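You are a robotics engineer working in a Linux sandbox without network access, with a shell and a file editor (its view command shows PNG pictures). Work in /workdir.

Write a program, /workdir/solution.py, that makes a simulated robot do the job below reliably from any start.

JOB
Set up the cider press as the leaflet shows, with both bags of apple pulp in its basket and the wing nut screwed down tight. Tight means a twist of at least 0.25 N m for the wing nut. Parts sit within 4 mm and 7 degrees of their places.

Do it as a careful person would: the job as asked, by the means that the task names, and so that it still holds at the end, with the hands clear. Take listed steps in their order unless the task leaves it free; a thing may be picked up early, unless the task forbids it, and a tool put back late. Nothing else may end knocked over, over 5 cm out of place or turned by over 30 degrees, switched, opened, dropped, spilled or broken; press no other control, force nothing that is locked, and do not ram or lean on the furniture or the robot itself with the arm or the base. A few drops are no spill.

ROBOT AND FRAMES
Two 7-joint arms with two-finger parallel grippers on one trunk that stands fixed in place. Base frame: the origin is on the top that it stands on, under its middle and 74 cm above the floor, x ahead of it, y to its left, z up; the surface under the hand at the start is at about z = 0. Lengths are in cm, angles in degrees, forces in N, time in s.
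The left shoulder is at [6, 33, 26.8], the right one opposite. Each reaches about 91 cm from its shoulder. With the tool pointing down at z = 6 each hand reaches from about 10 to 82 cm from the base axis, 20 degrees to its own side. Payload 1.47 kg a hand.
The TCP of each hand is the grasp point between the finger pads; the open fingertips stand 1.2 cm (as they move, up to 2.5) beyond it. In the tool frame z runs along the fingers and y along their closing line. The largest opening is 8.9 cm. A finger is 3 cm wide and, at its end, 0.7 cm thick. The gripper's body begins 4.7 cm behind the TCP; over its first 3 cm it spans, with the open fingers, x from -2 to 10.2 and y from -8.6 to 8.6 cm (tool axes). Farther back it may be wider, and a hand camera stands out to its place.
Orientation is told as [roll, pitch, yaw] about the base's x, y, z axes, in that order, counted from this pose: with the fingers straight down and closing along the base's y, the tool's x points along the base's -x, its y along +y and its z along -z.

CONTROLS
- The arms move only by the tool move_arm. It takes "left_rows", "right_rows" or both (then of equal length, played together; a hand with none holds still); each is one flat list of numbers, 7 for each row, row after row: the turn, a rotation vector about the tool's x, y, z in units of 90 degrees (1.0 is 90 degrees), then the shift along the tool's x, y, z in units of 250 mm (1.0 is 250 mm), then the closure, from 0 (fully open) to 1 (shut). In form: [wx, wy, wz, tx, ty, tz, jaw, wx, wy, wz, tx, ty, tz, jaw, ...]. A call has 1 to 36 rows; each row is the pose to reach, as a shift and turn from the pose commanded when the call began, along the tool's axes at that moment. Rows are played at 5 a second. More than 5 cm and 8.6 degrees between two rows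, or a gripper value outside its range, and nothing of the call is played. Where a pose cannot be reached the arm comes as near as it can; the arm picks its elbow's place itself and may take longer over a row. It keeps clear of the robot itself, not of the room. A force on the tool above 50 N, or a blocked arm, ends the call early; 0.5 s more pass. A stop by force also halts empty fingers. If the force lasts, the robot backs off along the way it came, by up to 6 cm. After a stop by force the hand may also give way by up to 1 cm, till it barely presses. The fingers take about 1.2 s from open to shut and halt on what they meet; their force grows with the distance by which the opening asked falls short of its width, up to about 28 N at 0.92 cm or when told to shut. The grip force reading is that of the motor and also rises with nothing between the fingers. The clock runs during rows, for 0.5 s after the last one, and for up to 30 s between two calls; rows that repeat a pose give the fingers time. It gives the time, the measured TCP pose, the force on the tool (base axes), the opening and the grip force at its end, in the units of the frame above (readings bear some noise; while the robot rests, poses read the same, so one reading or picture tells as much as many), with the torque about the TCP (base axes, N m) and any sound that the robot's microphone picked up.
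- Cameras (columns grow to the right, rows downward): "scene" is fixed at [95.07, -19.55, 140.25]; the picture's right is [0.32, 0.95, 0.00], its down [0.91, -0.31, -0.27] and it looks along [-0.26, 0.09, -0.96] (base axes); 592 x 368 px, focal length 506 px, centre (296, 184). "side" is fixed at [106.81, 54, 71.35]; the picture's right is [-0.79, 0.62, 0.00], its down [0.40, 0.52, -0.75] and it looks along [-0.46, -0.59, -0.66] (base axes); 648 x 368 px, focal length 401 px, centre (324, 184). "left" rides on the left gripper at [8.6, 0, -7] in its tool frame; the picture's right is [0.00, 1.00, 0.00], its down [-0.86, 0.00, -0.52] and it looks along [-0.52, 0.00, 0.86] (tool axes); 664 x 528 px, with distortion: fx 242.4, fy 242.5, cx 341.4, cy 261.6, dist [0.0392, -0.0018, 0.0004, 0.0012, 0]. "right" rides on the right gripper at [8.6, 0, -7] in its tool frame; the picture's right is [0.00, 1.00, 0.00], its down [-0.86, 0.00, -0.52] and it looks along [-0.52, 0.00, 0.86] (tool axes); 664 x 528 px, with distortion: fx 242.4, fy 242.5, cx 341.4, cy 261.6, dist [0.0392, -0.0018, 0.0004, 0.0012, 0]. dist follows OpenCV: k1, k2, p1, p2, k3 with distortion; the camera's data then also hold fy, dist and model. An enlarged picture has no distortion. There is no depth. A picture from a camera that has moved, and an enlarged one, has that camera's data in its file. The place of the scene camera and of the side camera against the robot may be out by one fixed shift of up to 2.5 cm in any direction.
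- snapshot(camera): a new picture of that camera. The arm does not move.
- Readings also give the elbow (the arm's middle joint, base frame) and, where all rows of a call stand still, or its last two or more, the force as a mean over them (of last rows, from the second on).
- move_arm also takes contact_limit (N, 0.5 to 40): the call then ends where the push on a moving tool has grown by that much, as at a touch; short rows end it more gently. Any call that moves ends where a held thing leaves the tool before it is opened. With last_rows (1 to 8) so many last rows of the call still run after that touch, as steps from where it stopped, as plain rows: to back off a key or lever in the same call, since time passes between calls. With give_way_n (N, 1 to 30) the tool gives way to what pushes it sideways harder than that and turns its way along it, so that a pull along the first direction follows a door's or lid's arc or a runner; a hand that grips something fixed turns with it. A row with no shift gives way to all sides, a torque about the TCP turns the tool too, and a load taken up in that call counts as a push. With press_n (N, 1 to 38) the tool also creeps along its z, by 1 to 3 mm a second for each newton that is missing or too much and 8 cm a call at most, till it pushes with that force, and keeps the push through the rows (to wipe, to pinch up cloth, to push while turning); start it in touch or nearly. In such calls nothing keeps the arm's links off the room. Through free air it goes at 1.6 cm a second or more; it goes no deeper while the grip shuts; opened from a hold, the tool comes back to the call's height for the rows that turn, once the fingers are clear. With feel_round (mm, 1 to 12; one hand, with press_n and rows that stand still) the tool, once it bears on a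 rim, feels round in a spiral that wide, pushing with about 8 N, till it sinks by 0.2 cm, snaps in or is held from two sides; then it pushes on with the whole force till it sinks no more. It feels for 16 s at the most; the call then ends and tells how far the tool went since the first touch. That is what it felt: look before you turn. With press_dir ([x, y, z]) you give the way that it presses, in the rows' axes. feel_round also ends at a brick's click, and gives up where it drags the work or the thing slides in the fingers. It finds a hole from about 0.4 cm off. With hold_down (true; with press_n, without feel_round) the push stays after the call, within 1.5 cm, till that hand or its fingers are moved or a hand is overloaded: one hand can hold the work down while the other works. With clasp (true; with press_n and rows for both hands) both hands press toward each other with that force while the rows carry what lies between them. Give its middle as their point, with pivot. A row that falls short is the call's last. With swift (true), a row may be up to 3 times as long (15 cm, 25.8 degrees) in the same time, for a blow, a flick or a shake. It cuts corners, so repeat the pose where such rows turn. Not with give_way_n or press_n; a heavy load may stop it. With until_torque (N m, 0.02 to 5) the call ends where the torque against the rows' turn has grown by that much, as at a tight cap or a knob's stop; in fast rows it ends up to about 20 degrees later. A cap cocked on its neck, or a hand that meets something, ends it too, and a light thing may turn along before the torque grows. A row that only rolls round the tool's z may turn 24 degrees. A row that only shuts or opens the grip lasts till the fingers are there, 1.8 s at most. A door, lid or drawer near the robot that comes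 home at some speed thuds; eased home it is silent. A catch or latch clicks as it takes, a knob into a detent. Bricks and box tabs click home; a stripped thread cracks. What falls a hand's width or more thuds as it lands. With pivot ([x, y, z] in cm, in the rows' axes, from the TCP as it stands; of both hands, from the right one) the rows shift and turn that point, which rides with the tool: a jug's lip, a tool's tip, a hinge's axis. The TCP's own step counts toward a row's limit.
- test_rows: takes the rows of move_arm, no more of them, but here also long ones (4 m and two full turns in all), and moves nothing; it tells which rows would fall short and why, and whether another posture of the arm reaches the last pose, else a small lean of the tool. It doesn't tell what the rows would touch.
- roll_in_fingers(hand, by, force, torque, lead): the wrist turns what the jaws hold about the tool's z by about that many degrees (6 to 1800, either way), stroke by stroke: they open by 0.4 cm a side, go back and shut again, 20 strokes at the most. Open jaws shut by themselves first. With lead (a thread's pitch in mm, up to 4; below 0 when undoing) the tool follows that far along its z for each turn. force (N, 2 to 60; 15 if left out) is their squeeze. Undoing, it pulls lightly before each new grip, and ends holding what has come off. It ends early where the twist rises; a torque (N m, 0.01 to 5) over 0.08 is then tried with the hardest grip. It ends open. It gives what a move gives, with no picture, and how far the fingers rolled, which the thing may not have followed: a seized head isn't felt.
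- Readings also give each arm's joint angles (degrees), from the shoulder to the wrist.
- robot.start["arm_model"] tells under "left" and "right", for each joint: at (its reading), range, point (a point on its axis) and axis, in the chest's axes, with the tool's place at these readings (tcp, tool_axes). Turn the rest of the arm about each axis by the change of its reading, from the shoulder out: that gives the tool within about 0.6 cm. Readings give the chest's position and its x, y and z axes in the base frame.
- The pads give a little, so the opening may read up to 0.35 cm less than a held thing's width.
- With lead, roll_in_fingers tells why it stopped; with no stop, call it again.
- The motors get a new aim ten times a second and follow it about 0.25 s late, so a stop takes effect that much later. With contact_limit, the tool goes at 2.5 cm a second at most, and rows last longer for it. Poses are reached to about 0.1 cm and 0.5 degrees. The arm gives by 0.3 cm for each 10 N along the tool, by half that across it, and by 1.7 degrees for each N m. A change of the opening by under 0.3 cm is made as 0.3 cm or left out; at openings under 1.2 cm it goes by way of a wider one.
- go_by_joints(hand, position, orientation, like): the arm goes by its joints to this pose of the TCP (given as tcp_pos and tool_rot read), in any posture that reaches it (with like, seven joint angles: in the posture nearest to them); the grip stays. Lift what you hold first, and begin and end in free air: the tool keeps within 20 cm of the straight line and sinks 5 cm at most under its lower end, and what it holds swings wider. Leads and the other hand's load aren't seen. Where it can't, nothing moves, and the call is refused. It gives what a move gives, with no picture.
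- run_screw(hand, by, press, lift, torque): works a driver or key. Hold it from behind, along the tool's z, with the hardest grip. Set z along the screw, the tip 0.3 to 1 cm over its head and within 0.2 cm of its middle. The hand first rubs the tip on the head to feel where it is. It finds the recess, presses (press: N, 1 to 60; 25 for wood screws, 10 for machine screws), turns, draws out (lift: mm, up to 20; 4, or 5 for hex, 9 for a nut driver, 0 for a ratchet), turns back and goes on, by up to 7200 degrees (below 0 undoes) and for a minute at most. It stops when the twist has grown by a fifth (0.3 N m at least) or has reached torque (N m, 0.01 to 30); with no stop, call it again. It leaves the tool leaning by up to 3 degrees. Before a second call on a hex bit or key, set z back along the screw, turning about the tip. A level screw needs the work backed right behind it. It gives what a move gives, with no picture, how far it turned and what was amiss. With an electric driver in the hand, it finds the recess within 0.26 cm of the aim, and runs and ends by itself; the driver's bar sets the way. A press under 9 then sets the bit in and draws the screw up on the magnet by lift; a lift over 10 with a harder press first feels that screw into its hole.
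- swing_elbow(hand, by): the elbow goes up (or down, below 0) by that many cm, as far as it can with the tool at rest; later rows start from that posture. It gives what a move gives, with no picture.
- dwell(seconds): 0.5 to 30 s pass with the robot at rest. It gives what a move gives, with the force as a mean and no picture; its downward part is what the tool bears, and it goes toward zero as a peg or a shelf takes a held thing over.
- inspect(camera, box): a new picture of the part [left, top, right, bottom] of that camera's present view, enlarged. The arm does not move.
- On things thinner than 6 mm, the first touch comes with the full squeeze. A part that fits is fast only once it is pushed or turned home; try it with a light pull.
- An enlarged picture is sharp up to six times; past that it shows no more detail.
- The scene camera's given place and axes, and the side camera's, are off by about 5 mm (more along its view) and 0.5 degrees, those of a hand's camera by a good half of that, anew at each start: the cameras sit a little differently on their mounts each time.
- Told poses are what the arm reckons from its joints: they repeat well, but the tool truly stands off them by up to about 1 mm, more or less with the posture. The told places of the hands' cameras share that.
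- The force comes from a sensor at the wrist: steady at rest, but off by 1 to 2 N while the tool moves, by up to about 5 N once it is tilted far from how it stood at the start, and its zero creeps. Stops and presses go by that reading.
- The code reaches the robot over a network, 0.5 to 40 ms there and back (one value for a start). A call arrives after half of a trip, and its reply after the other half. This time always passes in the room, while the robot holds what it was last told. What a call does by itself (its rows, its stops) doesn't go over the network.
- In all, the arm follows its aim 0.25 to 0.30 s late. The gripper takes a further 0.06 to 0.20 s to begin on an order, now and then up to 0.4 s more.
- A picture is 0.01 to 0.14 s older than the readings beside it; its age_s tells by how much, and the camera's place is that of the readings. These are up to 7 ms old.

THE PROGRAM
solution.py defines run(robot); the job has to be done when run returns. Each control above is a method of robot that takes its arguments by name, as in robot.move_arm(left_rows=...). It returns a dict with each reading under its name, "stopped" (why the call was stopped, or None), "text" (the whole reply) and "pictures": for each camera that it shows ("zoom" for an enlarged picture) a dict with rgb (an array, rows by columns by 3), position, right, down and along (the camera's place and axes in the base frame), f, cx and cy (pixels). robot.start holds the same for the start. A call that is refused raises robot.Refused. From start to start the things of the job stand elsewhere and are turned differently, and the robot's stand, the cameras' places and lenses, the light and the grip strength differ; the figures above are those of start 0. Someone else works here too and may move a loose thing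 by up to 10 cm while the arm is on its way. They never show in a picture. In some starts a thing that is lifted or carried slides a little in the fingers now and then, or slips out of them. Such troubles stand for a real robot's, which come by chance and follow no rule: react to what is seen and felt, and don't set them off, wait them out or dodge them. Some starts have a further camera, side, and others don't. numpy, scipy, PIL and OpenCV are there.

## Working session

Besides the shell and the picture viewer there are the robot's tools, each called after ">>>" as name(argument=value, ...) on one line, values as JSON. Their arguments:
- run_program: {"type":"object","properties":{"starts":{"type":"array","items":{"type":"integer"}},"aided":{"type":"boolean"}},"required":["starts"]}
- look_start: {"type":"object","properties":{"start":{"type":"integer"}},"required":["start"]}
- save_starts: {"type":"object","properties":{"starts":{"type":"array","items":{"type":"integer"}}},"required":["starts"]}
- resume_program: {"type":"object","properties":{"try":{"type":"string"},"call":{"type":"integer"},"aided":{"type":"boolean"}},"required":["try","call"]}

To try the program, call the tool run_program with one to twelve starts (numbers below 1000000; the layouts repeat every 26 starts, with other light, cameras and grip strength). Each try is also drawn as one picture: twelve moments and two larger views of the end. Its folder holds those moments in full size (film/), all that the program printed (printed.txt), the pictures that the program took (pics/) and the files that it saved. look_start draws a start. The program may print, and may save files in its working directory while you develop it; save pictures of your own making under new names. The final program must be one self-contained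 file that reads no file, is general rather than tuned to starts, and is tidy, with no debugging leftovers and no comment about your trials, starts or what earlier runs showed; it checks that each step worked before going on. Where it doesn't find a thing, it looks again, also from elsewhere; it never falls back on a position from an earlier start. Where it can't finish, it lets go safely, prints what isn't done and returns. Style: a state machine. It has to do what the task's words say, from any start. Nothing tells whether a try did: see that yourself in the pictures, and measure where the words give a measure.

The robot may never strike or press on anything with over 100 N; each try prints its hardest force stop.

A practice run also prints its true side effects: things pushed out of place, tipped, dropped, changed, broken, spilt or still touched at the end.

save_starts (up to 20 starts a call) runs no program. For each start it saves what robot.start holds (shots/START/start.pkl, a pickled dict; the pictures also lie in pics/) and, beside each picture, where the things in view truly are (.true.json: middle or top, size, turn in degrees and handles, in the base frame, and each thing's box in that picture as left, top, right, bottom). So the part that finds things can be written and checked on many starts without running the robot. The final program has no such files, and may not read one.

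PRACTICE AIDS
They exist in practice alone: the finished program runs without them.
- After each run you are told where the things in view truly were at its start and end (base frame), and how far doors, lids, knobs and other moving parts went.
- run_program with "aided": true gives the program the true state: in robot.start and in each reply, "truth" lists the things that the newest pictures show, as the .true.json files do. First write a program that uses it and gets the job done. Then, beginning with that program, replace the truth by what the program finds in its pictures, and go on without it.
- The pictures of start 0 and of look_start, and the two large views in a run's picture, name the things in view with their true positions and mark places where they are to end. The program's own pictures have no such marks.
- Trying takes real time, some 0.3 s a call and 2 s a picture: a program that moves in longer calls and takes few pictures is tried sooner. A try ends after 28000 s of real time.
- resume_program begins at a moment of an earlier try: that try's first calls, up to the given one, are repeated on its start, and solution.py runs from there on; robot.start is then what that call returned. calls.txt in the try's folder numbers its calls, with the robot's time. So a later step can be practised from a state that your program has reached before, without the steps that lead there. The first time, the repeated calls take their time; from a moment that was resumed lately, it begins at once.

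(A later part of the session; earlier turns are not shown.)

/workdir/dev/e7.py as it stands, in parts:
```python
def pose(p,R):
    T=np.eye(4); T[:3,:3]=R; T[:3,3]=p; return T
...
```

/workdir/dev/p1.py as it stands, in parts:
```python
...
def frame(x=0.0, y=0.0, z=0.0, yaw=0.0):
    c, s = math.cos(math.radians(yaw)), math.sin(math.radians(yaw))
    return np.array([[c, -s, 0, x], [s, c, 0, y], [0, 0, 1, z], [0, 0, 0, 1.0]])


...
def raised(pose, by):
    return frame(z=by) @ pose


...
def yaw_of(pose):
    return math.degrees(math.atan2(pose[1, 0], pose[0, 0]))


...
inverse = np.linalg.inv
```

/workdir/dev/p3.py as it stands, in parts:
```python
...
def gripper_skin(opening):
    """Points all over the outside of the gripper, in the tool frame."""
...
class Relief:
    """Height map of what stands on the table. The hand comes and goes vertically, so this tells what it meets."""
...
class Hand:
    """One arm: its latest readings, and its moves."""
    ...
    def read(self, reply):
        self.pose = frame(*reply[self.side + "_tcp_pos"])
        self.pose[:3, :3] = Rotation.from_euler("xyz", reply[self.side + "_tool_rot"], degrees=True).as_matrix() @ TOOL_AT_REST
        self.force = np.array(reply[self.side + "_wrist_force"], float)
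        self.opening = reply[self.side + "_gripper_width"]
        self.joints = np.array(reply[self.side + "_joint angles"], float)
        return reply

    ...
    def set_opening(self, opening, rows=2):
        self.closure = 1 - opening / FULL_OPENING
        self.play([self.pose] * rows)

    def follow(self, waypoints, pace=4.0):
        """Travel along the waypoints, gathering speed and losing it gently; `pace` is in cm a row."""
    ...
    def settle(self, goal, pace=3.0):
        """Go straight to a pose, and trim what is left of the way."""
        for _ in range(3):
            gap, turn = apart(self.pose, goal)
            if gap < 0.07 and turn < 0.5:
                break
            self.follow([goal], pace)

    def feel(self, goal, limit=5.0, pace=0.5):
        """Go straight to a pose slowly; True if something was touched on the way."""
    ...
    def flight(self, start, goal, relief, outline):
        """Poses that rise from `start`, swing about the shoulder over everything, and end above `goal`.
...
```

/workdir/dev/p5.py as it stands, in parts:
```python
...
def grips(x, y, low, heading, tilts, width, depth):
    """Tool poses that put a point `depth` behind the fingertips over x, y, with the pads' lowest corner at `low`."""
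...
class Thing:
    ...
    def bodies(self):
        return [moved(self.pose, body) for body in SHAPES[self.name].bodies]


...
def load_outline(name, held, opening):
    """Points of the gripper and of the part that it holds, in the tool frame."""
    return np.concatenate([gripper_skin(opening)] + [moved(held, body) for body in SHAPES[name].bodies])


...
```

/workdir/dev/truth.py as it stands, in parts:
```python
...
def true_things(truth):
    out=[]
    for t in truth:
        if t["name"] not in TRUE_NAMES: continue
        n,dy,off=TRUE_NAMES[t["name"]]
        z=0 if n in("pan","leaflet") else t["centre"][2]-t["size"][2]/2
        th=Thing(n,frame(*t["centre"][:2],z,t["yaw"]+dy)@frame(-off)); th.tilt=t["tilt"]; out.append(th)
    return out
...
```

View /workdir/v/a.png

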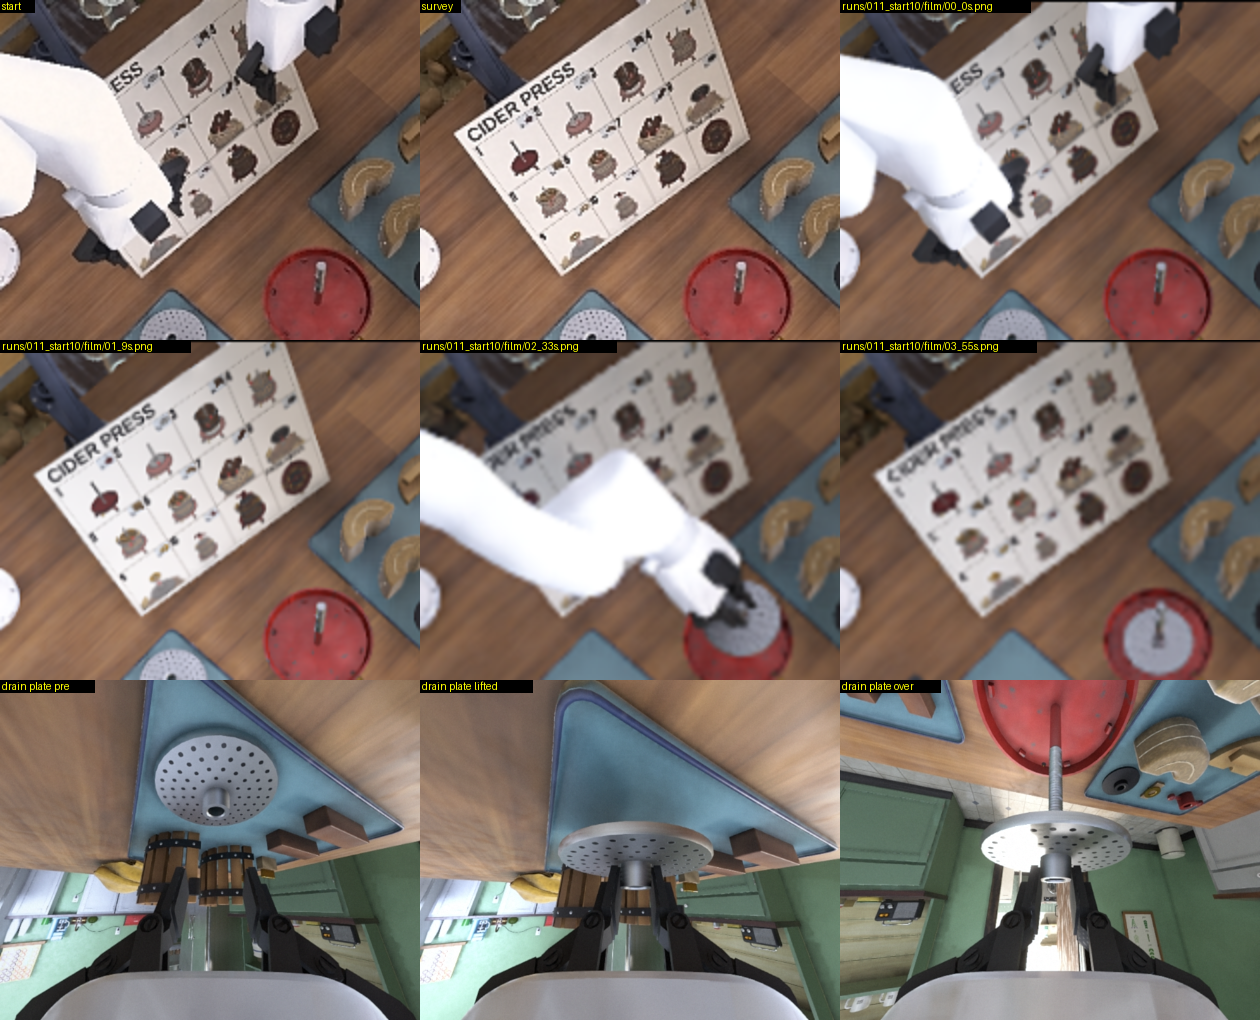

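```bash
cd /workdir
cat > dev/x2.py <<'E'
class Bare(Hand):
    def __init__(s,robot,side,closure):
        s.robot,s.side=robot,side; s.read(robot.start); s.closure=closure
PAN=frame(54.5,1.7,0,2)@frame(-0.45)
def rep(r,tag,only=None):
    out=[]
    for t in true_things(r["truth"]):
        rel=inverse(PAN)@t.pose
        if t.name!="pan" and np.linalg.norm(rel[:2,3])<10 and (only is None or t.name in only): out.append("%s(%.2f %.2f %.1f y%.0f t%d)"%(t.name[:5],*rel[:3,3],yaw_of(rel),t.tilt))
    print("  ",tag," ".join(out))
def run(robot):
    print([k for k in robot.start if "left" not in k and "right" not in k])
    h=Bare(robot,"left",1.0)
    d,s,dz,op=VAR
    ex=-PAN[:3,0]; ey=PAN[:3,1]
    print("hit",h.feel(frame(*(ex*d+ey*s+[0,0,dz]))@h.pose,4,0.2),h.force)
    rep(robot.snapshot(camera="side"),"before",("bag","basket half"))
    for w in STEPS:
        h.set_opening(w,2); rep(robot.snapshot(camera="side"),"w %.1f->%.2f F%.1f"%(w,h.opening,h.force[2]),("bag",))
    h.set_opening(op,2)
    rep(robot.snapshot(camera="side"),"after",("bag","basket half"))
VAR=(0.3,-0.2,-0.2,8.0); STEPS=()
E
cat dev/p1.py dev/p2.py dev/p3.py dev/p5.py dev/truth.py dev/x2.py > solution.py
```

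```text
(no output)
```

>>> resume_program(try="011_start10", call=128, aided=true)

```text
start 10: the program ran to its end; ended at 192 s after 4 calls; force stops 0; side effects: none; picture: runs/012_start10/film.png
truly, at the start (base frame, cm): press pan middle [54.5, 1.7, 11.1], turned 92.0 degrees; drain plate middle [40.7, -19.7, 1.6], turned 93.0 degrees; basket half middle [40.6, -35.4, 5.4], turned 93.0 degrees; lock staple middle [62.0, -38.0, 2.7], turned 93.0 degrees; apple pulp bag middle [44.6, 22.0, 3.9], turned 90.0 degrees; half-moon plate middle [44.1, 38.0, 1.8], turned 90.0 degrees; press block middle [56.9, -21.8, 1.7], turned 93.0 degrees; basket half middle [51.1, -34.8, 5.4], turned 93.0 degrees; lock staple middle [61.6, -31.0, 2.7], turned 93.0 degrees; apple pulp bag middle [54.1, 22.0, 3.9], turned 90.0 degrees; half-moon plate middle [53.1, 38.0, 1.8], turned 90.0 degrees; press block middle [56.5, -15.8, 1.7], turned 93.0 degrees; thrust plate middle [64.8, 20.5, 1.4], turned 90.0 degrees; brass washer middle [64.8, 29.5, 1.4], turned 90.0 degrees; wing nut middle [64.5, 39.5, 2.0], turned 90.0 degrees; press leaflet middle [19.9, 5.7, 13.3], turned 87.0 degrees
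truly, at the end (base frame, cm): press pan middle [54.5, 1.7, 11.1], turned 92.0 degrees; drain plate middle [53.9, 1.8, 5.7], turned 174.0 degrees; basket half middle [50.6, 1.7, 9.5], turned 92.0 degrees; lock staple middle [54.4, -6.3, 13.4], turned 92.0 degrees; apple pulp bag middle [51.0, 1.8, 8.6], turned 90.0 degrees; half-moon plate middle [44.1, 38.0, 1.8], turned 90.0 degrees; press block middle [56.9, -21.8, 1.7], turned 93.0 degrees; basket half middle [57.6, 1.8, 9.5], turned -88.0 degrees; lock staple middle [53.8, 9.7, 13.4], turned 92.0 degrees; apple pulp bag middle [54.1, 22.0, 3.9], turned 90.0 degrees; half-moon plate middle [53.1, 38.0, 1.8], turned 90.0 degrees; press block middle [56.5, -15.8, 1.7], turned 93.0 degrees; thrust plate middle [64.8, 20.5, 1.4], turned 90.0 degrees; brass washer middle [64.8, 29.5, 1.4], turned 90.0 degrees; wing nut middle [64.5, 39.5, 2.0], turned 90.0 degrees; press leaflet middle [21.3, 6.5, 13.3], turned 83.0 degrees
['stopped', 'text', 'time_s', 'chest position', 'chest axes', 'truth', 'pictures', 'arm_model']
hit False [ 0.1  0.7 -3.1]
   before baske(0.10 0.14 4.5 y180 t0) bag(-0.31 -0.17 8.9 y180 t0) baske(0.00 -0.01 4.5 y0 t0)
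   after baske(0.10 0.14 4.5 y180 t0) bag(-0.10 0.12 5.1 y178 t0) baske(0.00 -0.01 4.5 y0 t0)
```

```bash
cd /workdir && python3 - <<'E'
s=open('dev/x2.py').read()
s=s.replace('''    print([k for k in robot.start if "left" not in k and "right" not in k])\n''','')
s=s.replace("VAR=(0.3,-0.2,-0.2,8.0); STEPS=()","VAR=(0.0,0.0,-0.2,8.8); STEPS=()")
open('dev/x2.py','w').write(s)
E
cat dev/p1.py dev/p2.py dev/p3.py dev/p5.py dev/truth.py dev/x2.py > solution.py
```

```text
(no output)
```

>>> resume_program(try="011_start10", call=128, aided=true)

```text
start 10: the program ran to its end; ended at 192 s after 4 calls; force stops 0; side effects: none; picture: runs/013_start10/film.png
truly, at the start (base frame, cm): press pan middle [54.5, 1.7, 11.1], turned 92.0 degrees; drain plate middle [40.7, -19.7, 1.6], turned 93.0 degrees; basket half middle [40.6, -35.4, 5.4], turned 93.0 degrees; lock staple middle [62.0, -38.0, 2.7], turned 93.0 degrees; apple pulp bag middle [44.6, 22.0, 3.9], turned 90.0 degrees; half-moon plate middle [44.1, 38.0, 1.8], turned 90.0 degrees; press block middle [56.9, -21.8, 1.7], turned 93.0 degrees; basket half middle [51.1, -34.8, 5.4], turned 93.0 degrees; lock staple middle [61.6, -31.0, 2.7], turned 93.0 degrees; apple pulp bag middle [54.1, 22.0, 3.9], turned 90.0 degrees; half-moon plate middle [53.1, 38.0, 1.8], turned 90.0 degrees; press block middle [56.5, -15.8, 1.7], turned 93.0 degrees; thrust plate middle [64.8, 20.5, 1.4], turned 90.0 degrees; brass washer middle [64.8, 29.5, 1.4], turned 90.0 degrees; wing nut middle [64.5, 39.5, 2.0], turned 90.0 degrees; press leaflet middle [19.9, 5.7, 13.3], turned 87.0 degrees
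truly, at the end (base frame, cm): press pan middle [54.5, 1.7, 11.1], turned 92.0 degrees; drain plate middle [54.1, 1.8, 5.7], turned 174.0 degrees; basket half middle [50.3, 1.9, 9.5], turned 92.0 degrees; lock staple middle [54.1, -6.2, 13.4], turned 86.0 degrees; apple pulp bag middle [50.9, 1.8, 10.2], turned 96.0 degrees; half-moon plate middle [44.1, 38.0, 1.8], turned 90.0 degrees; press block middle [56.9, -21.8, 1.7], turned 93.0 degrees; basket half middle [57.5, 1.8, 9.5], turned -88.0 degrees; lock staple middle [53.6, 9.8, 13.4], turned 87.0 degrees; apple pulp bag middle [54.1, 22.0, 3.9], turned 90.0 degrees; half-moon plate middle [53.1, 38.0, 1.8], turned 90.0 degrees; press block middle [56.5, -15.8, 1.7], turned 93.0 degrees; thrust plate middle [64.8, 20.5, 1.4], turned 90.0 degrees; brass washer middle [64.8, 29.5, 1.4], turned 90.0 degrees; wing nut middle [64.5, 39.5, 2.0], turned 90.0 degrees; press leaflet middle [21.3, 6.5, 13.3], turned 83.0 degrees
hit False [-0.2  0.1 -2.8]
   before baske(0.10 0.14 4.5 y180 t0) bag(0.09 0.17 8.9 y-177 t2) baske(0.00 -0.01 4.5 y0 t0)
   after baske(-0.19 0.35 4.5 y180 t0) bag(-0.20 0.43 6.7 y-176 t8) baske(-0.10 -0.00 4.5 y0 t0)
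```

```bash
cd /workdir && sed -i 's/^VAR=.*/VAR=(0.0,0.0,-0.2,8.8); STEPS=(3.0,3.9,4.2,4.5,4.8)/' dev/x2.py && cat dev/p1.py dev/p2.py dev/p3.py dev/p5.py dev/truth.py dev/x2.py > solution.py
```

```text
(no output)
```

>>> resume_program(try="011_start10", call=128, aided=true)

```text
start 10: the program ran to its end; ended at 197 s after 14 calls; force stops 0; side effects: none; picture: runs/014_start10/film.png
truly, at the start (base frame, cm): press pan middle [54.5, 1.7, 11.1], turned 92.0 degrees; drain plate middle [40.7, -19.7, 1.6], turned 93.0 degrees; basket half middle [40.6, -35.4, 5.4], turned 93.0 degrees; lock staple middle [62.0, -38.0, 2.7], turned 93.0 degrees; apple pulp bag middle [44.6, 22.0, 3.9], turned 90.0 degrees; half-moon plate middle [44.1, 38.0, 1.8], turned 90.0 degrees; press block middle [56.9, -21.8, 1.7], turned 93.0 degrees; basket half middle [51.1, -34.8, 5.4], turned 93.0 degrees; lock staple middle [61.6, -31.0, 2.7], turned 93.0 degrees; apple pulp bag middle [54.1, 22.0, 3.9], turned 90.0 degrees; half-moon plate middle [53.1, 38.0, 1.8], turned 90.0 degrees; press block middle [56.5, -15.8, 1.7], turned 93.0 degrees; thrust plate middle [64.8, 20.5, 1.4], turned 90.0 degrees; brass washer middle [64.8, 29.5, 1.4], turned 90.0 degrees; wing nut middle [64.5, 39.5, 2.0], turned 90.0 degrees; press leaflet middle [19.9, 5.7, 13.3], turned 87.0 degrees
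truly, at the end (base frame, cm): press pan middle [54.5, 1.7, 11.1], turned 92.0 degrees; drain plate middle [54.1, 1.8, 5.7], turned 175.0 degrees; basket half middle [50.3, 1.9, 9.5], turned 92.0 degrees; lock staple middle [54.0, -6.1, 13.4], turned 85.0 degrees; apple pulp bag middle [50.8, 1.9, 10.2], turned 95.0 degrees; half-moon plate middle [44.1, 38.0, 1.8], turned 90.0 degrees; press block middle [56.9, -21.8, 1.7], turned 93.0 degrees; basket half middle [57.4, 1.8, 9.5], turned -89.0 degrees; lock staple middle [53.7, 9.8, 13.4], turned 86.0 degrees; apple pulp bag middle [54.1, 22.0, 3.9], turned 90.0 degrees; half-moon plate middle [53.1, 38.0, 1.8], turned 90.0 degrees; press block middle [56.5, -15.8, 1.7], turned 93.0 degrees; thrust plate middle [64.8, 20.5, 1.4], turned 90.0 degrees; brass washer middle [64.8, 29.5, 1.4], turned 90.0 degrees; wing nut middle [64.5, 39.5, 2.0], turned 90.0 degrees; press leaflet middle [21.3, 6.5, 13.3], turned 83.0 degrees
hit False [-0.2  0.1 -2.7]
   before baske(0.10 0.14 4.5 y180 t0) bag(-0.00 0.02 8.9 y180 t0) baske(0.00 -0.01 4.5 y0 t0)
   w 3.0->4.83 F-2.7 bag(-0.00 0.02 8.9 y180 t0)
   w 3.9->4.83 F-2.9 bag(-0.00 0.02 8.9 y180 t0)
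   w 4.2->4.83 F-2.9 bag(-0.00 0.02 8.9 y180 t0)
   w 4.5->4.88 F-3.1 bag(0.10 -0.08 9.0 y180 t0)
   w 4.8->4.96 F-2.8 bag(0.01 0.27 8.7 y-179 t7)
   after baske(-0.19 0.35 4.5 y180 t0) bag(-0.29 0.48 6.7 y-177 t7) baske(-0.20 0.06 4.5 y-1 t0)
```

```bash
cd /workdir && python3 - <<'E'
s=open('dev/x2.py').read()
s=s.replace('''"after",("bag","basket half"))\n''','''"after",("bag","basket half"))
    seat=PAN@frame(0,0,5,180)
    g=grips(3.2,-3.3,7.3,-90,(10,),6.3,0.7)[0][1]
    h.set_opening(8.6,1); h.settle(raised(seat@g,3)); print("hit",h.feel(seat@g),h.force)
    h.set_opening(5.0,2); print(h.opening,h.force); rep(robot.snapshot(camera="side"),"pinched",("bag","basket half"))
    h.set_opening(8.0,2); print(h.opening,h.force); rep(robot.snapshot(camera="side"),"freed",("bag","basket half","staple"))
''')
s=s.replace("STEPS=(3.0,3.9,4.2,4.5,4.8)","STEPS=()")
open('dev/x2.py','w').write(s)
E
cat dev/p1.py dev/p2.py dev/p3.py dev/p5.py dev/truth.py dev/x2.py > solution.py
```

```text
(no output)
```

>>> resume_program(try="011_start10", call=128, aided=true)

```text
start 10: the program ran to its end; ended at 202 s after 11 calls; force stops 0; side effects: none; picture: runs/015_start10/film.png
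truly, at the start (base frame, cm): press pan middle [54.5, 1.7, 11.1], turned 92.0 degrees; drain plate middle [40.7, -19.7, 1.6], turned 93.0 degrees; basket half middle [40.6, -35.4, 5.4], turned 93.0 degrees; lock staple middle [62.0, -38.0, 2.7], turned 93.0 degrees; apple pulp bag middle [44.6, 22.0, 3.9], turned 90.0 degrees; half-moon plate middle [44.1, 38.0, 1.8], turned 90.0 degrees; press block middle [56.9, -21.8, 1.7], turned 93.0 degrees; basket half middle [51.1, -34.8, 5.4], turned 93.0 degrees; lock staple middle [61.6, -31.0, 2.7], turned 93.0 degrees; apple pulp bag middle [54.1, 22.0, 3.9], turned 90.0 degrees; half-moon plate middle [53.1, 38.0, 1.8], turned 90.0 degrees; press block middle [56.5, -15.8, 1.7], turned 93.0 degrees; thrust plate middle [64.8, 20.5, 1.4], turned 90.0 degrees; brass washer middle [64.8, 29.5, 1.4], turned 90.0 degrees; wing nut middle [64.5, 39.5, 2.0], turned 90.0 degrees; press leaflet middle [19.9, 5.7, 13.3], turned 87.0 degrees
truly, at the end (base frame, cm): press pan middle [54.5, 1.7, 11.1], turned 92.0 degrees; drain plate middle [54.1, 1.8, 5.7], turned 175.0 degrees; basket half middle [50.8, 1.4, 9.5], turned 97.0 degrees; lock staple middle [55.3, -6.2, 13.4], turned 91.0 degrees; apple pulp bag middle [51.1, 1.6, 10.3], turned 99.0 degrees; half-moon plate middle [44.1, 38.0, 1.8], turned 90.0 degrees; press block middle [56.9, -21.8, 1.7], turned 93.0 degrees; basket half middle [57.8, 2.1, 9.5], turned -83.0 degrees; lock staple middle [53.4, 9.7, 13.4], turned 92.0 degrees; apple pulp bag middle [54.1, 22.0, 3.9], turned 90.0 degrees; half-moon plate middle [53.1, 38.0, 1.8], turned 90.0 degrees; press block middle [56.5, -15.8, 1.7], turned 93.0 degrees; thrust plate middle [64.8, 20.5, 1.4], turned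 90.0 degrees; brass washer middle [64.8, 29.5, 1.4], turned 90.0 degrees; wing nut middle [64.5, 39.5, 2.0], turned 90.0 degrees; press leaflet middle [21.3, 6.5, 13.3], turned 83.0 degrees
hit False [-0.2  0.1 -2.7]
   before baske(0.10 0.14 4.5 y180 t0) bag(-0.00 0.02 8.9 y180 t0) baske(0.00 -0.01 4.5 y0 t0)
   after baske(-0.19 0.35 4.5 y180 t0) bag(-0.09 0.37 6.6 y-179 t9) baske(-0.10 -0.00 4.5 y0 t0)
hit False [-0.2  0.1 -0.5]
5.79 [-2.9  0.6  2.8]
   pinched baske(0.48 0.13 4.6 y-175 t1) bag(0.09 0.42 6.9 y-174 t2) baske(0.23 -0.02 4.5 y5 t0)
8.0 [ 0.1  0.2 -0.1]
   freed baske(0.28 0.14 4.5 y-175 t0) stapl(0.97 -7.92 11.3 y-1 t0) bag(-0.02 0.38 6.8 y-173 t2) baske(0.23 -0.02 4.5 y5 t0) stapl(-0.37 8.03 11.3 y0 t0)
```

```bash
cd /workdir && python3 - <<'E'
s=open('dev/x2.py').read()
open('dev/xb.py','w').write(s[:s.index("def run")])
E
cat > dev/x3.py <<'E'
def run(robot):
    h=Bare(robot,"left",0.2)
    near=frame(44.6,22,0.4)
    def bag():
        return min([t for t in true_things(robot.snapshot(camera="left")["truth"]) if t.name=="bag"],key=lambda t:np.linalg.norm((t.pose-near)[:2,3]-[3,0]))
    home=bag().pose
    for y,tilt,low,op in ((3.3,10,5.6,8.8),(2.6,10,5.6,8.8),(2.4,10,5.6,8.8),(2.6,10,6.0,8.8),(2.6,10,5.0,8.8),(2.6,0,6.0,8.8),(2.6,20,5.4,8.8),(2.6,10,5.6,6.4),(2.0,10,5.6,8.8),(2.6,-10,5.6,8.8)):
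        b=bag(); g=grips(2.9,-y,low,-90,(tilt,),5.2,0.7)[0][1]
        take=b.pose@g; h.set_opening(7.2,1); h.settle(raised(take,3)); h.settle(take); h.set_opening(0,1); w=h.opening
        h.settle(raised(home@g,2.0)); b1=bag()
        h.set_opening(op,2); h.settle(raised(h.pose,2)); b2=bag(); rel=inverse(b1.pose)@b2.pose; r0=inverse(raised(home,2))@b1.pose
        print("y",y,"t",tilt,"low",low,"op",op,"w",w,"held",r0[:3,3].round(2),"yaw %.0f"%yaw_of(r0),"tilt",b1.tilt,"-> out %.2f side %.2f yaw %.0f"%(rel[0,3],-rel[1,3],yaw_of(rel)))
E
cat dev/p1.py dev/p2.py dev/p3.py dev/p5.py dev/truth.py dev/xb.py dev/x3.py > solution.py; grep -n "" runs/011_start10/calls.txt | sed -n '114,117p'
```

```text
114:114 166.0 s move_arm
115:115 169.8 s move_arm
116:116 169.8 s snapshot
117:117 171.2 s move_arm
```

>>> resume_program(try="011_start10", call=116, aided=true)

```text
start 10: the program ran to its end; ended at 286 s after 124 calls; force stops 0; side effects: none; picture: runs/016_start10/film.png
truly, at the start (base frame, cm): press pan middle [54.5, 1.7, 11.1], turned 92.0 degrees; drain plate middle [40.7, -19.7, 1.6], turned 93.0 degrees; basket half middle [40.6, -35.4, 5.4], turned 93.0 degrees; lock staple middle [62.0, -38.0, 2.7], turned 93.0 degrees; apple pulp bag middle [44.6, 22.0, 3.9], turned 90.0 degrees; half-moon plate middle [44.1, 38.0, 1.8], turned 90.0 degrees; press block middle [56.9, -21.8, 1.7], turned 93.0 degrees; basket half middle [51.1, -34.8, 5.4], turned 93.0 degrees; lock staple middle [61.6, -31.0, 2.7], turned 93.0 degrees; apple pulp bag middle [54.1, 22.0, 3.9], turned 90.0 degrees; half-moon plate middle [53.1, 38.0, 1.8], turned 90.0 degrees; press block middle [56.5, -15.8, 1.7], turned 93.0 degrees; thrust plate middle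 [64.8, 20.5, 1.4], turned 90.0 degrees; brass washer middle [64.8, 29.5, 1.4], turned 90.0 degrees; wing nut middle [64.5, 39.5, 2.0], turned 90.0 degrees; press leaflet middle [19.9, 5.7, 13.3], turned 87.0 degrees
truly, at the end (base frame, cm): press pan middle [54.5, 1.7, 11.1], turned 92.0 degrees; drain plate middle [54.0, 1.8, 5.7], turned 174.0 degrees; basket half middle [50.6, 1.7, 9.5], turned 92.0 degrees; lock staple middle [54.4, -6.3, 13.4], turned 92.0 degrees; apple pulp bag middle [44.7, 23.4, 3.9], turned 84.0 degrees; half-moon plate middle [44.1, 38.0, 1.8], turned 90.0 degrees; press block middle [56.9, -21.8, 1.7], turned 93.0 degrees; basket half middle [57.6, 1.8, 9.5], turned -88.0 degrees; lock staple middle [53.8, 9.7, 13.4], turned 92.0 degrees; apple pulp bag middle [54.1, 22.0, 3.9], turned 90.0 degrees; half-moon plate middle [53.1, 38.0, 1.8], turned 90.0 degrees; press block middle [56.5, -15.8, 1.7], turned 93.0 degrees; thrust plate middle [64.8, 20.5, 1.4], turned 90.0 degrees; brass washer middle [64.8, 29.5, 1.4], turned 90.0 degrees; wing nut middle [64.5, 39.5, 2.0], turned 90.0 degrees; pulp tray middle [55.0, 30.5, 0.6], turned 90.0 degrees
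y 3.3 t 10 low 5.6 op 8.8 w 4.88 held [ 0.1  0.  -0.1] yaw 0 tilt 1 -> out -0.35 side 1.14 yaw -11
y 2.6 t 10 low 5.6 op 8.8 w 5.04 held [ 0.   0.  -0.1] yaw 0 tilt 0 -> out 0.42 side 1.24 yaw -7
y 2.4 t 10 low 5.6 op 8.8 w 5.09 held [ 0.  -0.1  0. ] yaw 0 tilt 0 -> out -0.45 side 1.24 yaw -11
y 2.6 t 10 low 6.0 op 8.8 w 5.04 held [0.  0.  0.1] yaw 0 tilt 0 -> out 0.15 side 1.54 yaw -11
y 2.6 t 10 low 5.0 op 8.8 w 5.04 held [ 0.  -0.1  0. ] yaw 0 tilt 0 -> out -0.10 side 0.85 yaw -1
y 2.6 t 0 low 6.0 op 8.8 w 4.99 held [ 0.   -0.05 -0.1 ] yaw 1 tilt 0 -> out 0.02 side 1.64 yaw -11
y 2.6 t 20 low 5.4 op 8.8 w 5.04 held [ 0.  -0.1  0. ] yaw 0 tilt 0 -> out -0.36 side 1.39 yaw -10
y 2.6 t 10 low 5.6 op 6.4 w 5.04 held [ 0.   0.  -0.1] yaw 0 tilt 0 -> out -0.02 side 0.94 yaw -13
y 2.0 t 10 low 5.6 op 8.8 w 5.09 held [-0.1  -0.05  0.  ] yaw 1 tilt 1 -> out -0.06 side 1.13 yaw -13
y 2.6 t -10 low 5.6 op 8.8 w 4.99 held [ 0.   -0.05  0.  ] yaw 1 tilt 0 -> out -0.10 side 1.04 yaw -7
```

```bash
cd /workdir && pip list 2>/dev/null | grep -i -E "mujoco|bullet|torch|numba|sklearn|scikit" ; python3 - <<'E'
s=open('dev/x3.py').read()
a=s.index("    for y,tilt"); b=s.index("\n",a)
s=s[:a]+"    for y,tilt,low,op in ((3.0,5,5.0,6.5),(3.0,5,4.4,6.5),(3.0,5,3.8,6.5),(3.0,5,3.2,6.5),(2.5,10,4.4,6.5),(2.5,10,3.8,6.5),(2.5,10,3.2,6.5),(2.5,10,3.8,5.5),(2.5,10,3.8,8.8),(2.5,0,3.8,6.5),(2.5,0,5.0,5.5),(2.5,0,5.6,5.5),(0,0,5.6,6.5)):"+s[b:]
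s=s.replace("raised(home@g,2.0)","raised(home@g,7.8-low)").replace("raised(home,2)","raised(home,7.8-low)").replace("h.settle(raised(take,3))","h.settle(raised(take,8-low))")
open('dev/x3.py','w').write(s)
E
cat dev/p1.py dev/p2.py dev/p3.py dev/p5.py dev/truth.py dev/xb.py dev/x3.py > solution.py
```

```text
(no output)
```

>>> resume_program(try="011_start10", call=116, aided=true)

```text
start 10: the program ran to its end; ended at 323 s after 166 calls; force stops 0; side effects: press bag is still touched; picture: runs/017_start10/film.png
truly, at the start (base frame, cm): press pan middle [54.5, 1.7, 11.1], turned 92.0 degrees; drain plate middle [40.7, -19.7, 1.6], turned 93.0 degrees; basket half middle [40.6, -35.4, 5.4], turned 93.0 degrees; lock staple middle [62.0, -38.0, 2.7], turned 93.0 degrees; apple pulp bag middle [44.6, 22.0, 3.9], turned 90.0 degrees; half-moon plate middle [44.1, 38.0, 1.8], turned 90.0 degrees; press block middle [56.9, -21.8, 1.7], turned 93.0 degrees; basket half middle [51.1, -34.8, 5.4], turned 93.0 degrees; lock staple middle [61.6, -31.0, 2.7], turned 93.0 degrees; apple pulp bag middle [54.1, 22.0, 3.9], turned 90.0 degrees; half-moon plate middle [53.1, 38.0, 1.8], turned 90.0 degrees; press block middle [56.5, -15.8, 1.7], turned 93.0 degrees; thrust plate middle [64.8, 20.5, 1.4], turned 90.0 degrees; brass washer middle [64.8, 29.5, 1.4], turned 90.0 degrees; wing nut middle [64.5, 39.5, 2.0], turned 90.0 degrees; press leaflet middle [19.9, 5.7, 13.3], turned 87.0 degrees
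truly, at the end (base frame, cm): press pan middle [54.5, 1.7, 11.1], turned 92.0 degrees; drain plate middle [54.0, 1.8, 5.7], turned 174.0 degrees; basket half middle [50.6, 1.7, 9.5], turned 92.0 degrees; lock staple middle [54.4, -6.3, 13.4], turned 92.0 degrees; apple pulp bag middle [45.5, 21.9, 8.2], turned 90.0 degrees; half-moon plate middle [44.1, 38.0, 1.8], turned 90.0 degrees; press block middle [56.9, -21.8, 1.7], turned 93.0 degrees; basket half middle [57.6, 1.8, 9.5], turned -88.0 degrees; lock staple middle [53.8, 9.7, 13.4], turned 92.0 degrees; apple pulp bag middle [54.1, 22.0, 3.9], turned 90.0 degrees; half-moon plate middle [53.1, 38.0, 1.8], turned 90.0 degrees; press block middle [56.5, -15.8, 1.7], turned 93.0 degrees; thrust plate middle [64.8, 20.5, 1.4], turned 90.0 degrees; brass washer middle [64.8, 29.5, 1.4], turned 90.0 degrees; wing nut middle [64.5, 39.5, 2.0], turned 90.0 degrees; pulp tray middle [55.0, 30.4, 0.6], turned 90.0 degrees
y 3.0 t 5 low 5.0 op 6.5 w 4.93 held [0.1 0.  0. ] yaw 0 tilt 1 -> out -0.97 side 1.79 yaw -8
y 3.0 t 5 low 4.4 op 6.5 w 4.93 held [ 0.   0.1 -0.1] yaw 0 tilt 0 -> out 0.14 side 1.79 yaw -18
y 3.0 t 5 low 3.8 op 6.5 w 4.93 held [0.1 0.  0. ] yaw 0 tilt 0 -> out -1.30 side 3.00 yaw 0
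y 3.0 t 5 low 3.2 op 6.5 w 4.96 held [0. 0. 0.] yaw 0 tilt 0 -> out -0.30 side 3.50 yaw -2
y 2.5 t 10 low 4.4 op 6.5 w 5.04 held [ 0.   -0.05  0.  ] yaw 1 tilt 0 -> out 0.33 side 0.84 yaw -11
y 2.5 t 10 low 3.8 op 6.5 w 5.04 held [0.1 0.  0. ] yaw 0 tilt 0 -> out -0.55 side 2.64 yaw -11
y 2.5 t 10 low 3.2 op 6.5 w 5.04 held [ 0.   0.  -0.1] yaw 0 tilt 0 -> out -0.36 side 2.69 yaw -10
y 2.5 t 10 low 3.8 op 5.5 w 5.04 held [-0.1  0.   0. ] yaw 0 tilt 0 -> out 0.23 side 3.19 yaw -8
y 2.5 t 10 low 3.8 op 8.8 w 5.04 held [0.  0.1 0. ] yaw 0 tilt 0 -> out -0.69 side 3.29 yaw -4
y 2.5 t 0 low 3.8 op 6.5 w 5.04 held [0. 0. 0.] yaw 0 tilt 0 -> out 0.01 side 1.06 yaw 5
y 2.5 t 0 low 5.0 op 5.5 w 5.04 held [0.1 0.  0. ] yaw 0 tilt 0 -> out -0.41 side 1.29 yaw -14
y 2.5 t 0 low 5.6 op 5.5 w 4.99 held [ 0.1   0.05 -0.  ] yaw 1 tilt 1 -> out -0.27 side 1.28 yaw -12
y 0 t 0 low 5.6 op 6.5 w 4.99 held [-0.2  0.1 -0.1] yaw 0 tilt 0 -> out -0.70 side -0.00 yaw 0
```

```bash
cd /workdir && cat > dev/x4.py <<'E'
def run(robot):
    h=Hand(robot,"left"); AX=PAN@frame(0.02,0.07)
    rel=Relief(Thing("pan",AX).bodies()+Thing("basket half",AX@frame(z=4.5)).bodies()+Thing("basket half",AX@frame(z=4.5,yaw=180)).bodies()+Thing("bag",frame(57,22,.4,180)).bodies())
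    for k,(x,seatyaw,sg) in enumerate(((44.6,180,-1),(54.1,0,-1))):
        y,tilt,low,d,s,lean=VAR[k]
        g=grips(2.9,y*sg,low,90*sg,(tilt,),5.0,0.7)[0][1]
        part=frame(x,22,0.4,180)@frame(-2.95); take=part@g
        h.closure=1-7.2/8.88; h.follow(h.flight(h.pose,raised(take,4),rel,gripper_skin(7.2))+[raised(take,4)]); h.settle(take); h.set_opening(0,1); w=h.opening
        seat=AX@frame(0,0,14.65-low,seatyaw); over=raised(seat@g,15)
        h.follow([raised(h.pose,9)]); h.follow(h.flight(h.pose,over,rel,load_outline("bag",inverse(g),5.0))+[over],3); h.settle(raised(seat@g,7))
        c=[t for t in true_things(robot.snapshot(camera="side")["truth"]) if t.name=="bag" and t.pose[2,3]>10][0]; err=inverse(h.pose@inverse(g))@c.pose
        if c.tilt>1 or np.linalg.norm(err[:3,3])>0.25: print("   SLID",err[:3,3].round(2),c.tilt)
        hit=h.feel(seat@g,4)
        L=frame(5.6); L[:3,:3]=Rotation.from_euler("y",-lean,degrees=True).as_matrix()
        goal=seat@frame(d,s*sg)@L@frame(-5.6)@g
        hit2=h.feel(goal,8,0.2)
        print(VAR[k],"w",w,hit,hit2,"F",h.force); rep(robot.snapshot(camera="side"),"before",("bag","basket half"))
        h.set_opening(7.5,2)
        rep(robot.snapshot(camera="side"),"after",("bag","basket half","drain plate"))
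        h.follow([raised(h.pose,12)])
VAR=[(3.3,3,5.9,0.62,0.0,0)]*2
E
cat dev/p1.py dev/p2.py dev/p3.py dev/p5.py dev/truth.py dev/xb.py dev/x4.py > solution.py
```

```text
(no output)
```

>>> resume_program(try="011_start10", call=116, aided=true)

```text
start 10: the program ran to its end; ended at 213 s after 29 calls; force stops 0; side effects: none; picture: runs/018_start10/film.png
truly, at the start (base frame, cm): press pan middle [54.5, 1.7, 11.1], turned 92.0 degrees; drain plate middle [40.7, -19.7, 1.6], turned 93.0 degrees; basket half middle [40.6, -35.4, 5.4], turned 93.0 degrees; lock staple middle [62.0, -38.0, 2.7], turned 93.0 degrees; apple pulp bag middle [44.6, 22.0, 3.9], turned 90.0 degrees; half-moon plate middle [44.1, 38.0, 1.8], turned 90.0 degrees; press block middle [56.9, -21.8, 1.7], turned 93.0 degrees; basket half middle [51.1, -34.8, 5.4], turned 93.0 degrees; lock staple middle [61.6, -31.0, 2.7], turned 93.0 degrees; apple pulp bag middle [54.1, 22.0, 3.9], turned 90.0 degrees; half-moon plate middle [53.1, 38.0, 1.8], turned 90.0 degrees; press block middle [56.5, -15.8, 1.7], turned 93.0 degrees; thrust plate middle [64.8, 20.5, 1.4], turned 90.0 degrees; brass washer middle [64.8, 29.5, 1.4], turned 90.0 degrees; wing nut middle [64.5, 39.5, 2.0], turned 90.0 degrees; press leaflet middle [19.9, 5.7, 13.3], turned 87.0 degrees
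truly, at the end (base frame, cm): press pan middle [54.5, 1.7, 11.1], turned 92.0 degrees; drain plate middle [54.0, 1.8, 5.7], turned 172.0 degrees; basket half middle [50.6, 1.7, 9.5], turned 92.0 degrees; lock staple middle [54.4, -6.2, 13.4], turned 87.0 degrees; apple pulp bag middle [50.8, 2.1, 8.6], turned 91.0 degrees; half-moon plate middle [44.1, 38.0, 1.8], turned 90.0 degrees; press block middle [56.9, -21.8, 1.7], turned 93.0 degrees; basket half middle [57.8, 1.8, 9.5], turned -88.0 degrees; lock staple middle [53.9, 9.7, 13.4], turned 87.0 degrees; apple pulp bag middle [57.5, 2.3, 8.6], turned -79.0 degrees; half-moon plate middle [53.1, 38.0, 1.8], turned 90.0 degrees; press block middle [56.5, -15.8, 1.7], turned 93.0 degrees; thrust plate middle [64.8, 20.5, 1.4], turned 90.0 degrees; brass washer middle [64.8, 29.5, 1.4], turned 90.0 degrees; wing nut middle [64.5, 39.5, 2.0], turned 90.0 degrees; yellow t-shirt middle [39.0, -60.2, 2.2], its own corners (two of the hem, then the upper outer ends) [[36.6, -55.2, 0.3], [39.6, -60.6, 0.2], [32.8, -63.4, 0.1], [50.5, -55.8, 0.2]], the middle of its top edge [42.5, -64.7, 0.2], 22% lying open
(3.3, 3, 5.9, 0.62, 0.0, 0) w 4.83 False False F [ 0.7  0.2 -2.8]
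   before baske(-0.10 0.04 4.5 y180 t0) bag(-0.60 0.14 8.8 y180 t0) baske(0.00 -0.01 4.5 y0 t0)
   after drain(-0.05 0.12 4.5 y170 t0) baske(-0.10 0.14 4.5 y180 t0) bag(-0.28 0.48 5.1 y179 t0) baske(0.00 -0.01 4.5 y0 t0)
(3.3, 3, 5.9, 0.62, 0.0, 0) w 4.83 False False F [-1.2  0.3 -2.5]
   before baske(0.00 0.14 4.5 y180 t0) bag(-0.28 0.48 5.1 y179 t0) baske(0.10 -0.01 4.5 y0 t0) bag(0.60 -0.11 8.8 y0 t0)
   after drain(-0.05 0.12 4.5 y170 t0) baske(0.10 0.14 4.5 y180 t0) bag(-0.28 0.48 5.1 y179 t0) baske(0.20 -0.02 4.5 y0 t0) bag(0.56 0.03 5.1 y9 t0)
```

```bash
cd /workdir && sed -i 's/^VAR=.*/VAR=[(3.3,3,5.9,0.55,-0.3,0)]*2/' dev/x4.py && cat dev/p1.py dev/p2.py dev/p3.py dev/p5.py dev/truth.py dev/xb.py dev/x4.py > solution.py
```

```text
(no output)
```

>>> resume_program(try="011_start10", call=116, aided=true)

```text
start 10: the program crashed; ended at 198 s after 19 calls; force stops 0; side effects: none; picture: runs/019_start10/film.png
truly, at the start (base frame, cm): press pan middle [54.5, 1.7, 11.1], turned 92.0 degrees; drain plate middle [40.7, -19.7, 1.6], turned 93.0 degrees; basket half middle [40.6, -35.4, 5.4], turned 93.0 degrees; lock staple middle [62.0, -38.0, 2.7], turned 93.0 degrees; apple pulp bag middle [44.6, 22.0, 3.9], turned 90.0 degrees; half-moon plate middle [44.1, 38.0, 1.8], turned 90.0 degrees; press block middle [56.9, -21.8, 1.7], turned 93.0 degrees; basket half middle [51.1, -34.8, 5.4], turned 93.0 degrees; lock staple middle [61.6, -31.0, 2.7], turned 93.0 degrees; apple pulp bag middle [54.1, 22.0, 3.9], turned 90.0 degrees; half-moon plate middle [53.1, 38.0, 1.8], turned 90.0 degrees; press block middle [56.5, -15.8, 1.7], turned 93.0 degrees; thrust plate middle [64.8, 20.5, 1.4], turned 90.0 degrees; brass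 washer middle [64.8, 29.5, 1.4], turned 90.0 degrees; wing nut middle [64.5, 39.5, 2.0], turned 90.0 degrees; press leaflet middle [19.9, 5.7, 13.3], turned 87.0 degrees
truly, at the end (base frame, cm): press pan middle [54.5, 1.7, 11.1], turned 92.0 degrees; drain plate middle [53.9, 1.7, 5.7], turned 173.0 degrees; basket half middle [50.4, 1.6, 9.5], turned 92.0 degrees; lock staple middle [54.2, -6.3, 13.4], turned 93.0 degrees; apple pulp bag middle [50.8, 1.7, 8.6], turned 90.0 degrees; half-moon plate middle [42.8, 38.8, 1.8], turned 51.0 degrees; press block middle [56.9, -21.8, 1.7], turned 93.0 degrees; basket half middle [57.5, 1.8, 9.5], turned -89.0 degrees; lock staple middle [53.7, 9.7, 13.4], turned 93.0 degrees; apple pulp bag middle [48.7, 31.5, 3.1], turned 20.0 degrees; half-moon plate middle [53.5, 41.0, 1.8], turned 88.0 degrees; press block middle [56.5, -15.8, 1.7], turned 93.0 degrees; thrust plate middle [64.8, 20.5, 1.4], turned 90.0 degrees; brass washer middle [64.8, 29.5, 1.4], turned 90.0 degrees; wing nut middle [64.5, 39.5, 2.0], turned 90.0 degrees; pulp tray middle [55.0, 30.5, 0.6], turned 90.0 degrees
(3.3, 3, 5.9, 0.55, -0.3, 0) w 4.83 False False F [ 1.2  1.4 -2.8]
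   before baske(-0.20 -0.05 4.5 y180 t0) bag(-0.61 -0.26 8.8 y180 t0) baske(-0.10 -0.00 4.5 y0 t0)
   after drain(-0.15 0.02 4.5 y171 t0) baske(-0.10 0.04 4.5 y180 t0) bag(-0.30 0.03 5.1 y178 t0) baske(-0.10 0.06 4.5 y-1 t0)
Traceback (most recent call last):
  File "solution.py", line 523, in run
    h.follow([raised(h.pose,9)]); h.follow(h.flight(h.pose,over,rel,load_outline("bag",inverse(g),5.0))+[over],3); h.settle(raised(seat@g,7))
                                  ~~~~~~~~^^^^^^^^^^^^^^^^^^^^^^^^^^^^^^^^^^^^^^^^^^^^^^^^^^^^^^^^^^^^^^^^^^^^^^^
  File "solution.py", line 320, in follow
    raise Trouble(f"the {self.side} arm was stopped: {stopped}")
<run_path>.Trouble: the left arm was stopped: stopped in row 6 (left hand): the held thing left the tool; the commanded pose is now the measured one
```

```bash
cd /workdir && sed -i 's/^VAR=.*/VAR=[(3.3,3,5.9,0.55,0.25,0)]*2/' dev/x4.py && cat dev/p1.py dev/p2.py dev/p3.py dev/p5.py dev/truth.py dev/xb.py dev/x4.py > solution.py
```

```text
(no output)
```

>>> resume_program(try="011_start10", call=116, aided=true)

```text
start 10: the program ran to its end; ended at 215 s after 30 calls; force stops 0; side effects: none; picture: runs/020_start10/film.png
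truly, at the start (base frame, cm): press pan middle [54.5, 1.7, 11.1], turned 92.0 degrees; drain plate middle [40.7, -19.7, 1.6], turned 93.0 degrees; basket half middle [40.6, -35.4, 5.4], turned 93.0 degrees; lock staple middle [62.0, -38.0, 2.7], turned 93.0 degrees; apple pulp bag middle [44.6, 22.0, 3.9], turned 90.0 degrees; half-moon plate middle [44.1, 38.0, 1.8], turned 90.0 degrees; press block middle [56.9, -21.8, 1.7], turned 93.0 degrees; basket half middle [51.1, -34.8, 5.4], turned 93.0 degrees; lock staple middle [61.6, -31.0, 2.7], turned 93.0 degrees; apple pulp bag middle [54.1, 22.0, 3.9], turned 90.0 degrees; half-moon plate middle [53.1, 38.0, 1.8], turned 90.0 degrees; press block middle [56.5, -15.8, 1.7], turned 93.0 degrees; thrust plate middle [64.8, 20.5, 1.4], turned 90.0 degrees; brass washer middle [64.8, 29.5, 1.4], turned 90.0 degrees; wing nut middle [64.5, 39.5, 2.0], turned 90.0 degrees; press leaflet middle [19.9, 5.7, 13.3], turned 87.0 degrees
truly, at the end (base frame, cm): press pan middle [54.5, 1.7, 11.1], turned 92.0 degrees; drain plate middle [54.0, 1.8, 5.7], turned 174.0 degrees; basket half middle [50.6, 1.7, 9.5], turned 92.0 degrees; lock staple middle [54.5, -6.3, 13.4], turned 88.0 degrees; apple pulp bag middle [51.1, 2.1, 8.6], turned 91.0 degrees; half-moon plate middle [44.1, 38.0, 1.8], turned 90.0 degrees; press block middle [56.9, -21.8, 1.7], turned 93.0 degrees; basket half middle [57.8, 1.8, 9.5], turned -88.0 degrees; lock staple middle [53.9, 9.7, 13.4], turned 88.0 degrees; apple pulp bag middle [57.4, 2.1, 8.6], turned -81.0 degrees; half-moon plate middle [53.1, 38.0, 1.8], turned 90.0 degrees; press block middle [56.5, -15.8, 1.7], turned 93.0 degrees; thrust plate middle [64.8, 20.5, 1.4], turned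 90.0 degrees; brass washer middle [64.8, 29.5, 1.4], turned 90.0 degrees; wing nut middle [64.5, 39.5, 2.0], turned 90.0 degrees; yellow t-shirt middle [39.0, -60.2, 2.2], its own corners (two of the hem, then the upper outer ends) [[36.6, -55.2, 0.3], [39.6, -60.6, 0.2], [32.8, -63.4, 0.1], [50.5, -55.8, 0.2]], the middle of its top edge [42.5, -64.7, 0.2], 22% lying open
(3.3, 3, 5.9, 0.55, 0.25, 0) w 4.83 False False F [ 1.3 -0.8 -2.3]
   before baske(-0.10 0.14 4.5 y180 t0) bag(-0.59 0.34 8.8 y180 t0) baske(0.00 -0.01 4.5 y0 t0)
   after drain(-0.05 0.12 4.5 y172 t0) baske(-0.10 0.14 4.5 y180 t0) bag(0.02 0.47 5.1 y179 t0) baske(0.01 0.09 4.5 y0 t0)
(3.3, 3, 5.9, 0.55, 0.25, 0) w 4.83 False False F [-1.8  1.6 -1.5]
   before baske(0.00 0.14 4.5 y180 t0) bag(0.02 0.47 5.1 y179 t0) baske(0.10 -0.01 4.5 y0 t0) bag(0.59 -0.21 8.7 y0 t0)
   after drain(-0.05 0.12 4.5 y172 t0) baske(0.10 0.14 4.5 y180 t0) bag(0.02 0.47 5.1 y179 t0) baske(0.20 -0.02 4.5 y0 t0) bag(0.43 -0.06 5.1 y7 t0)
```

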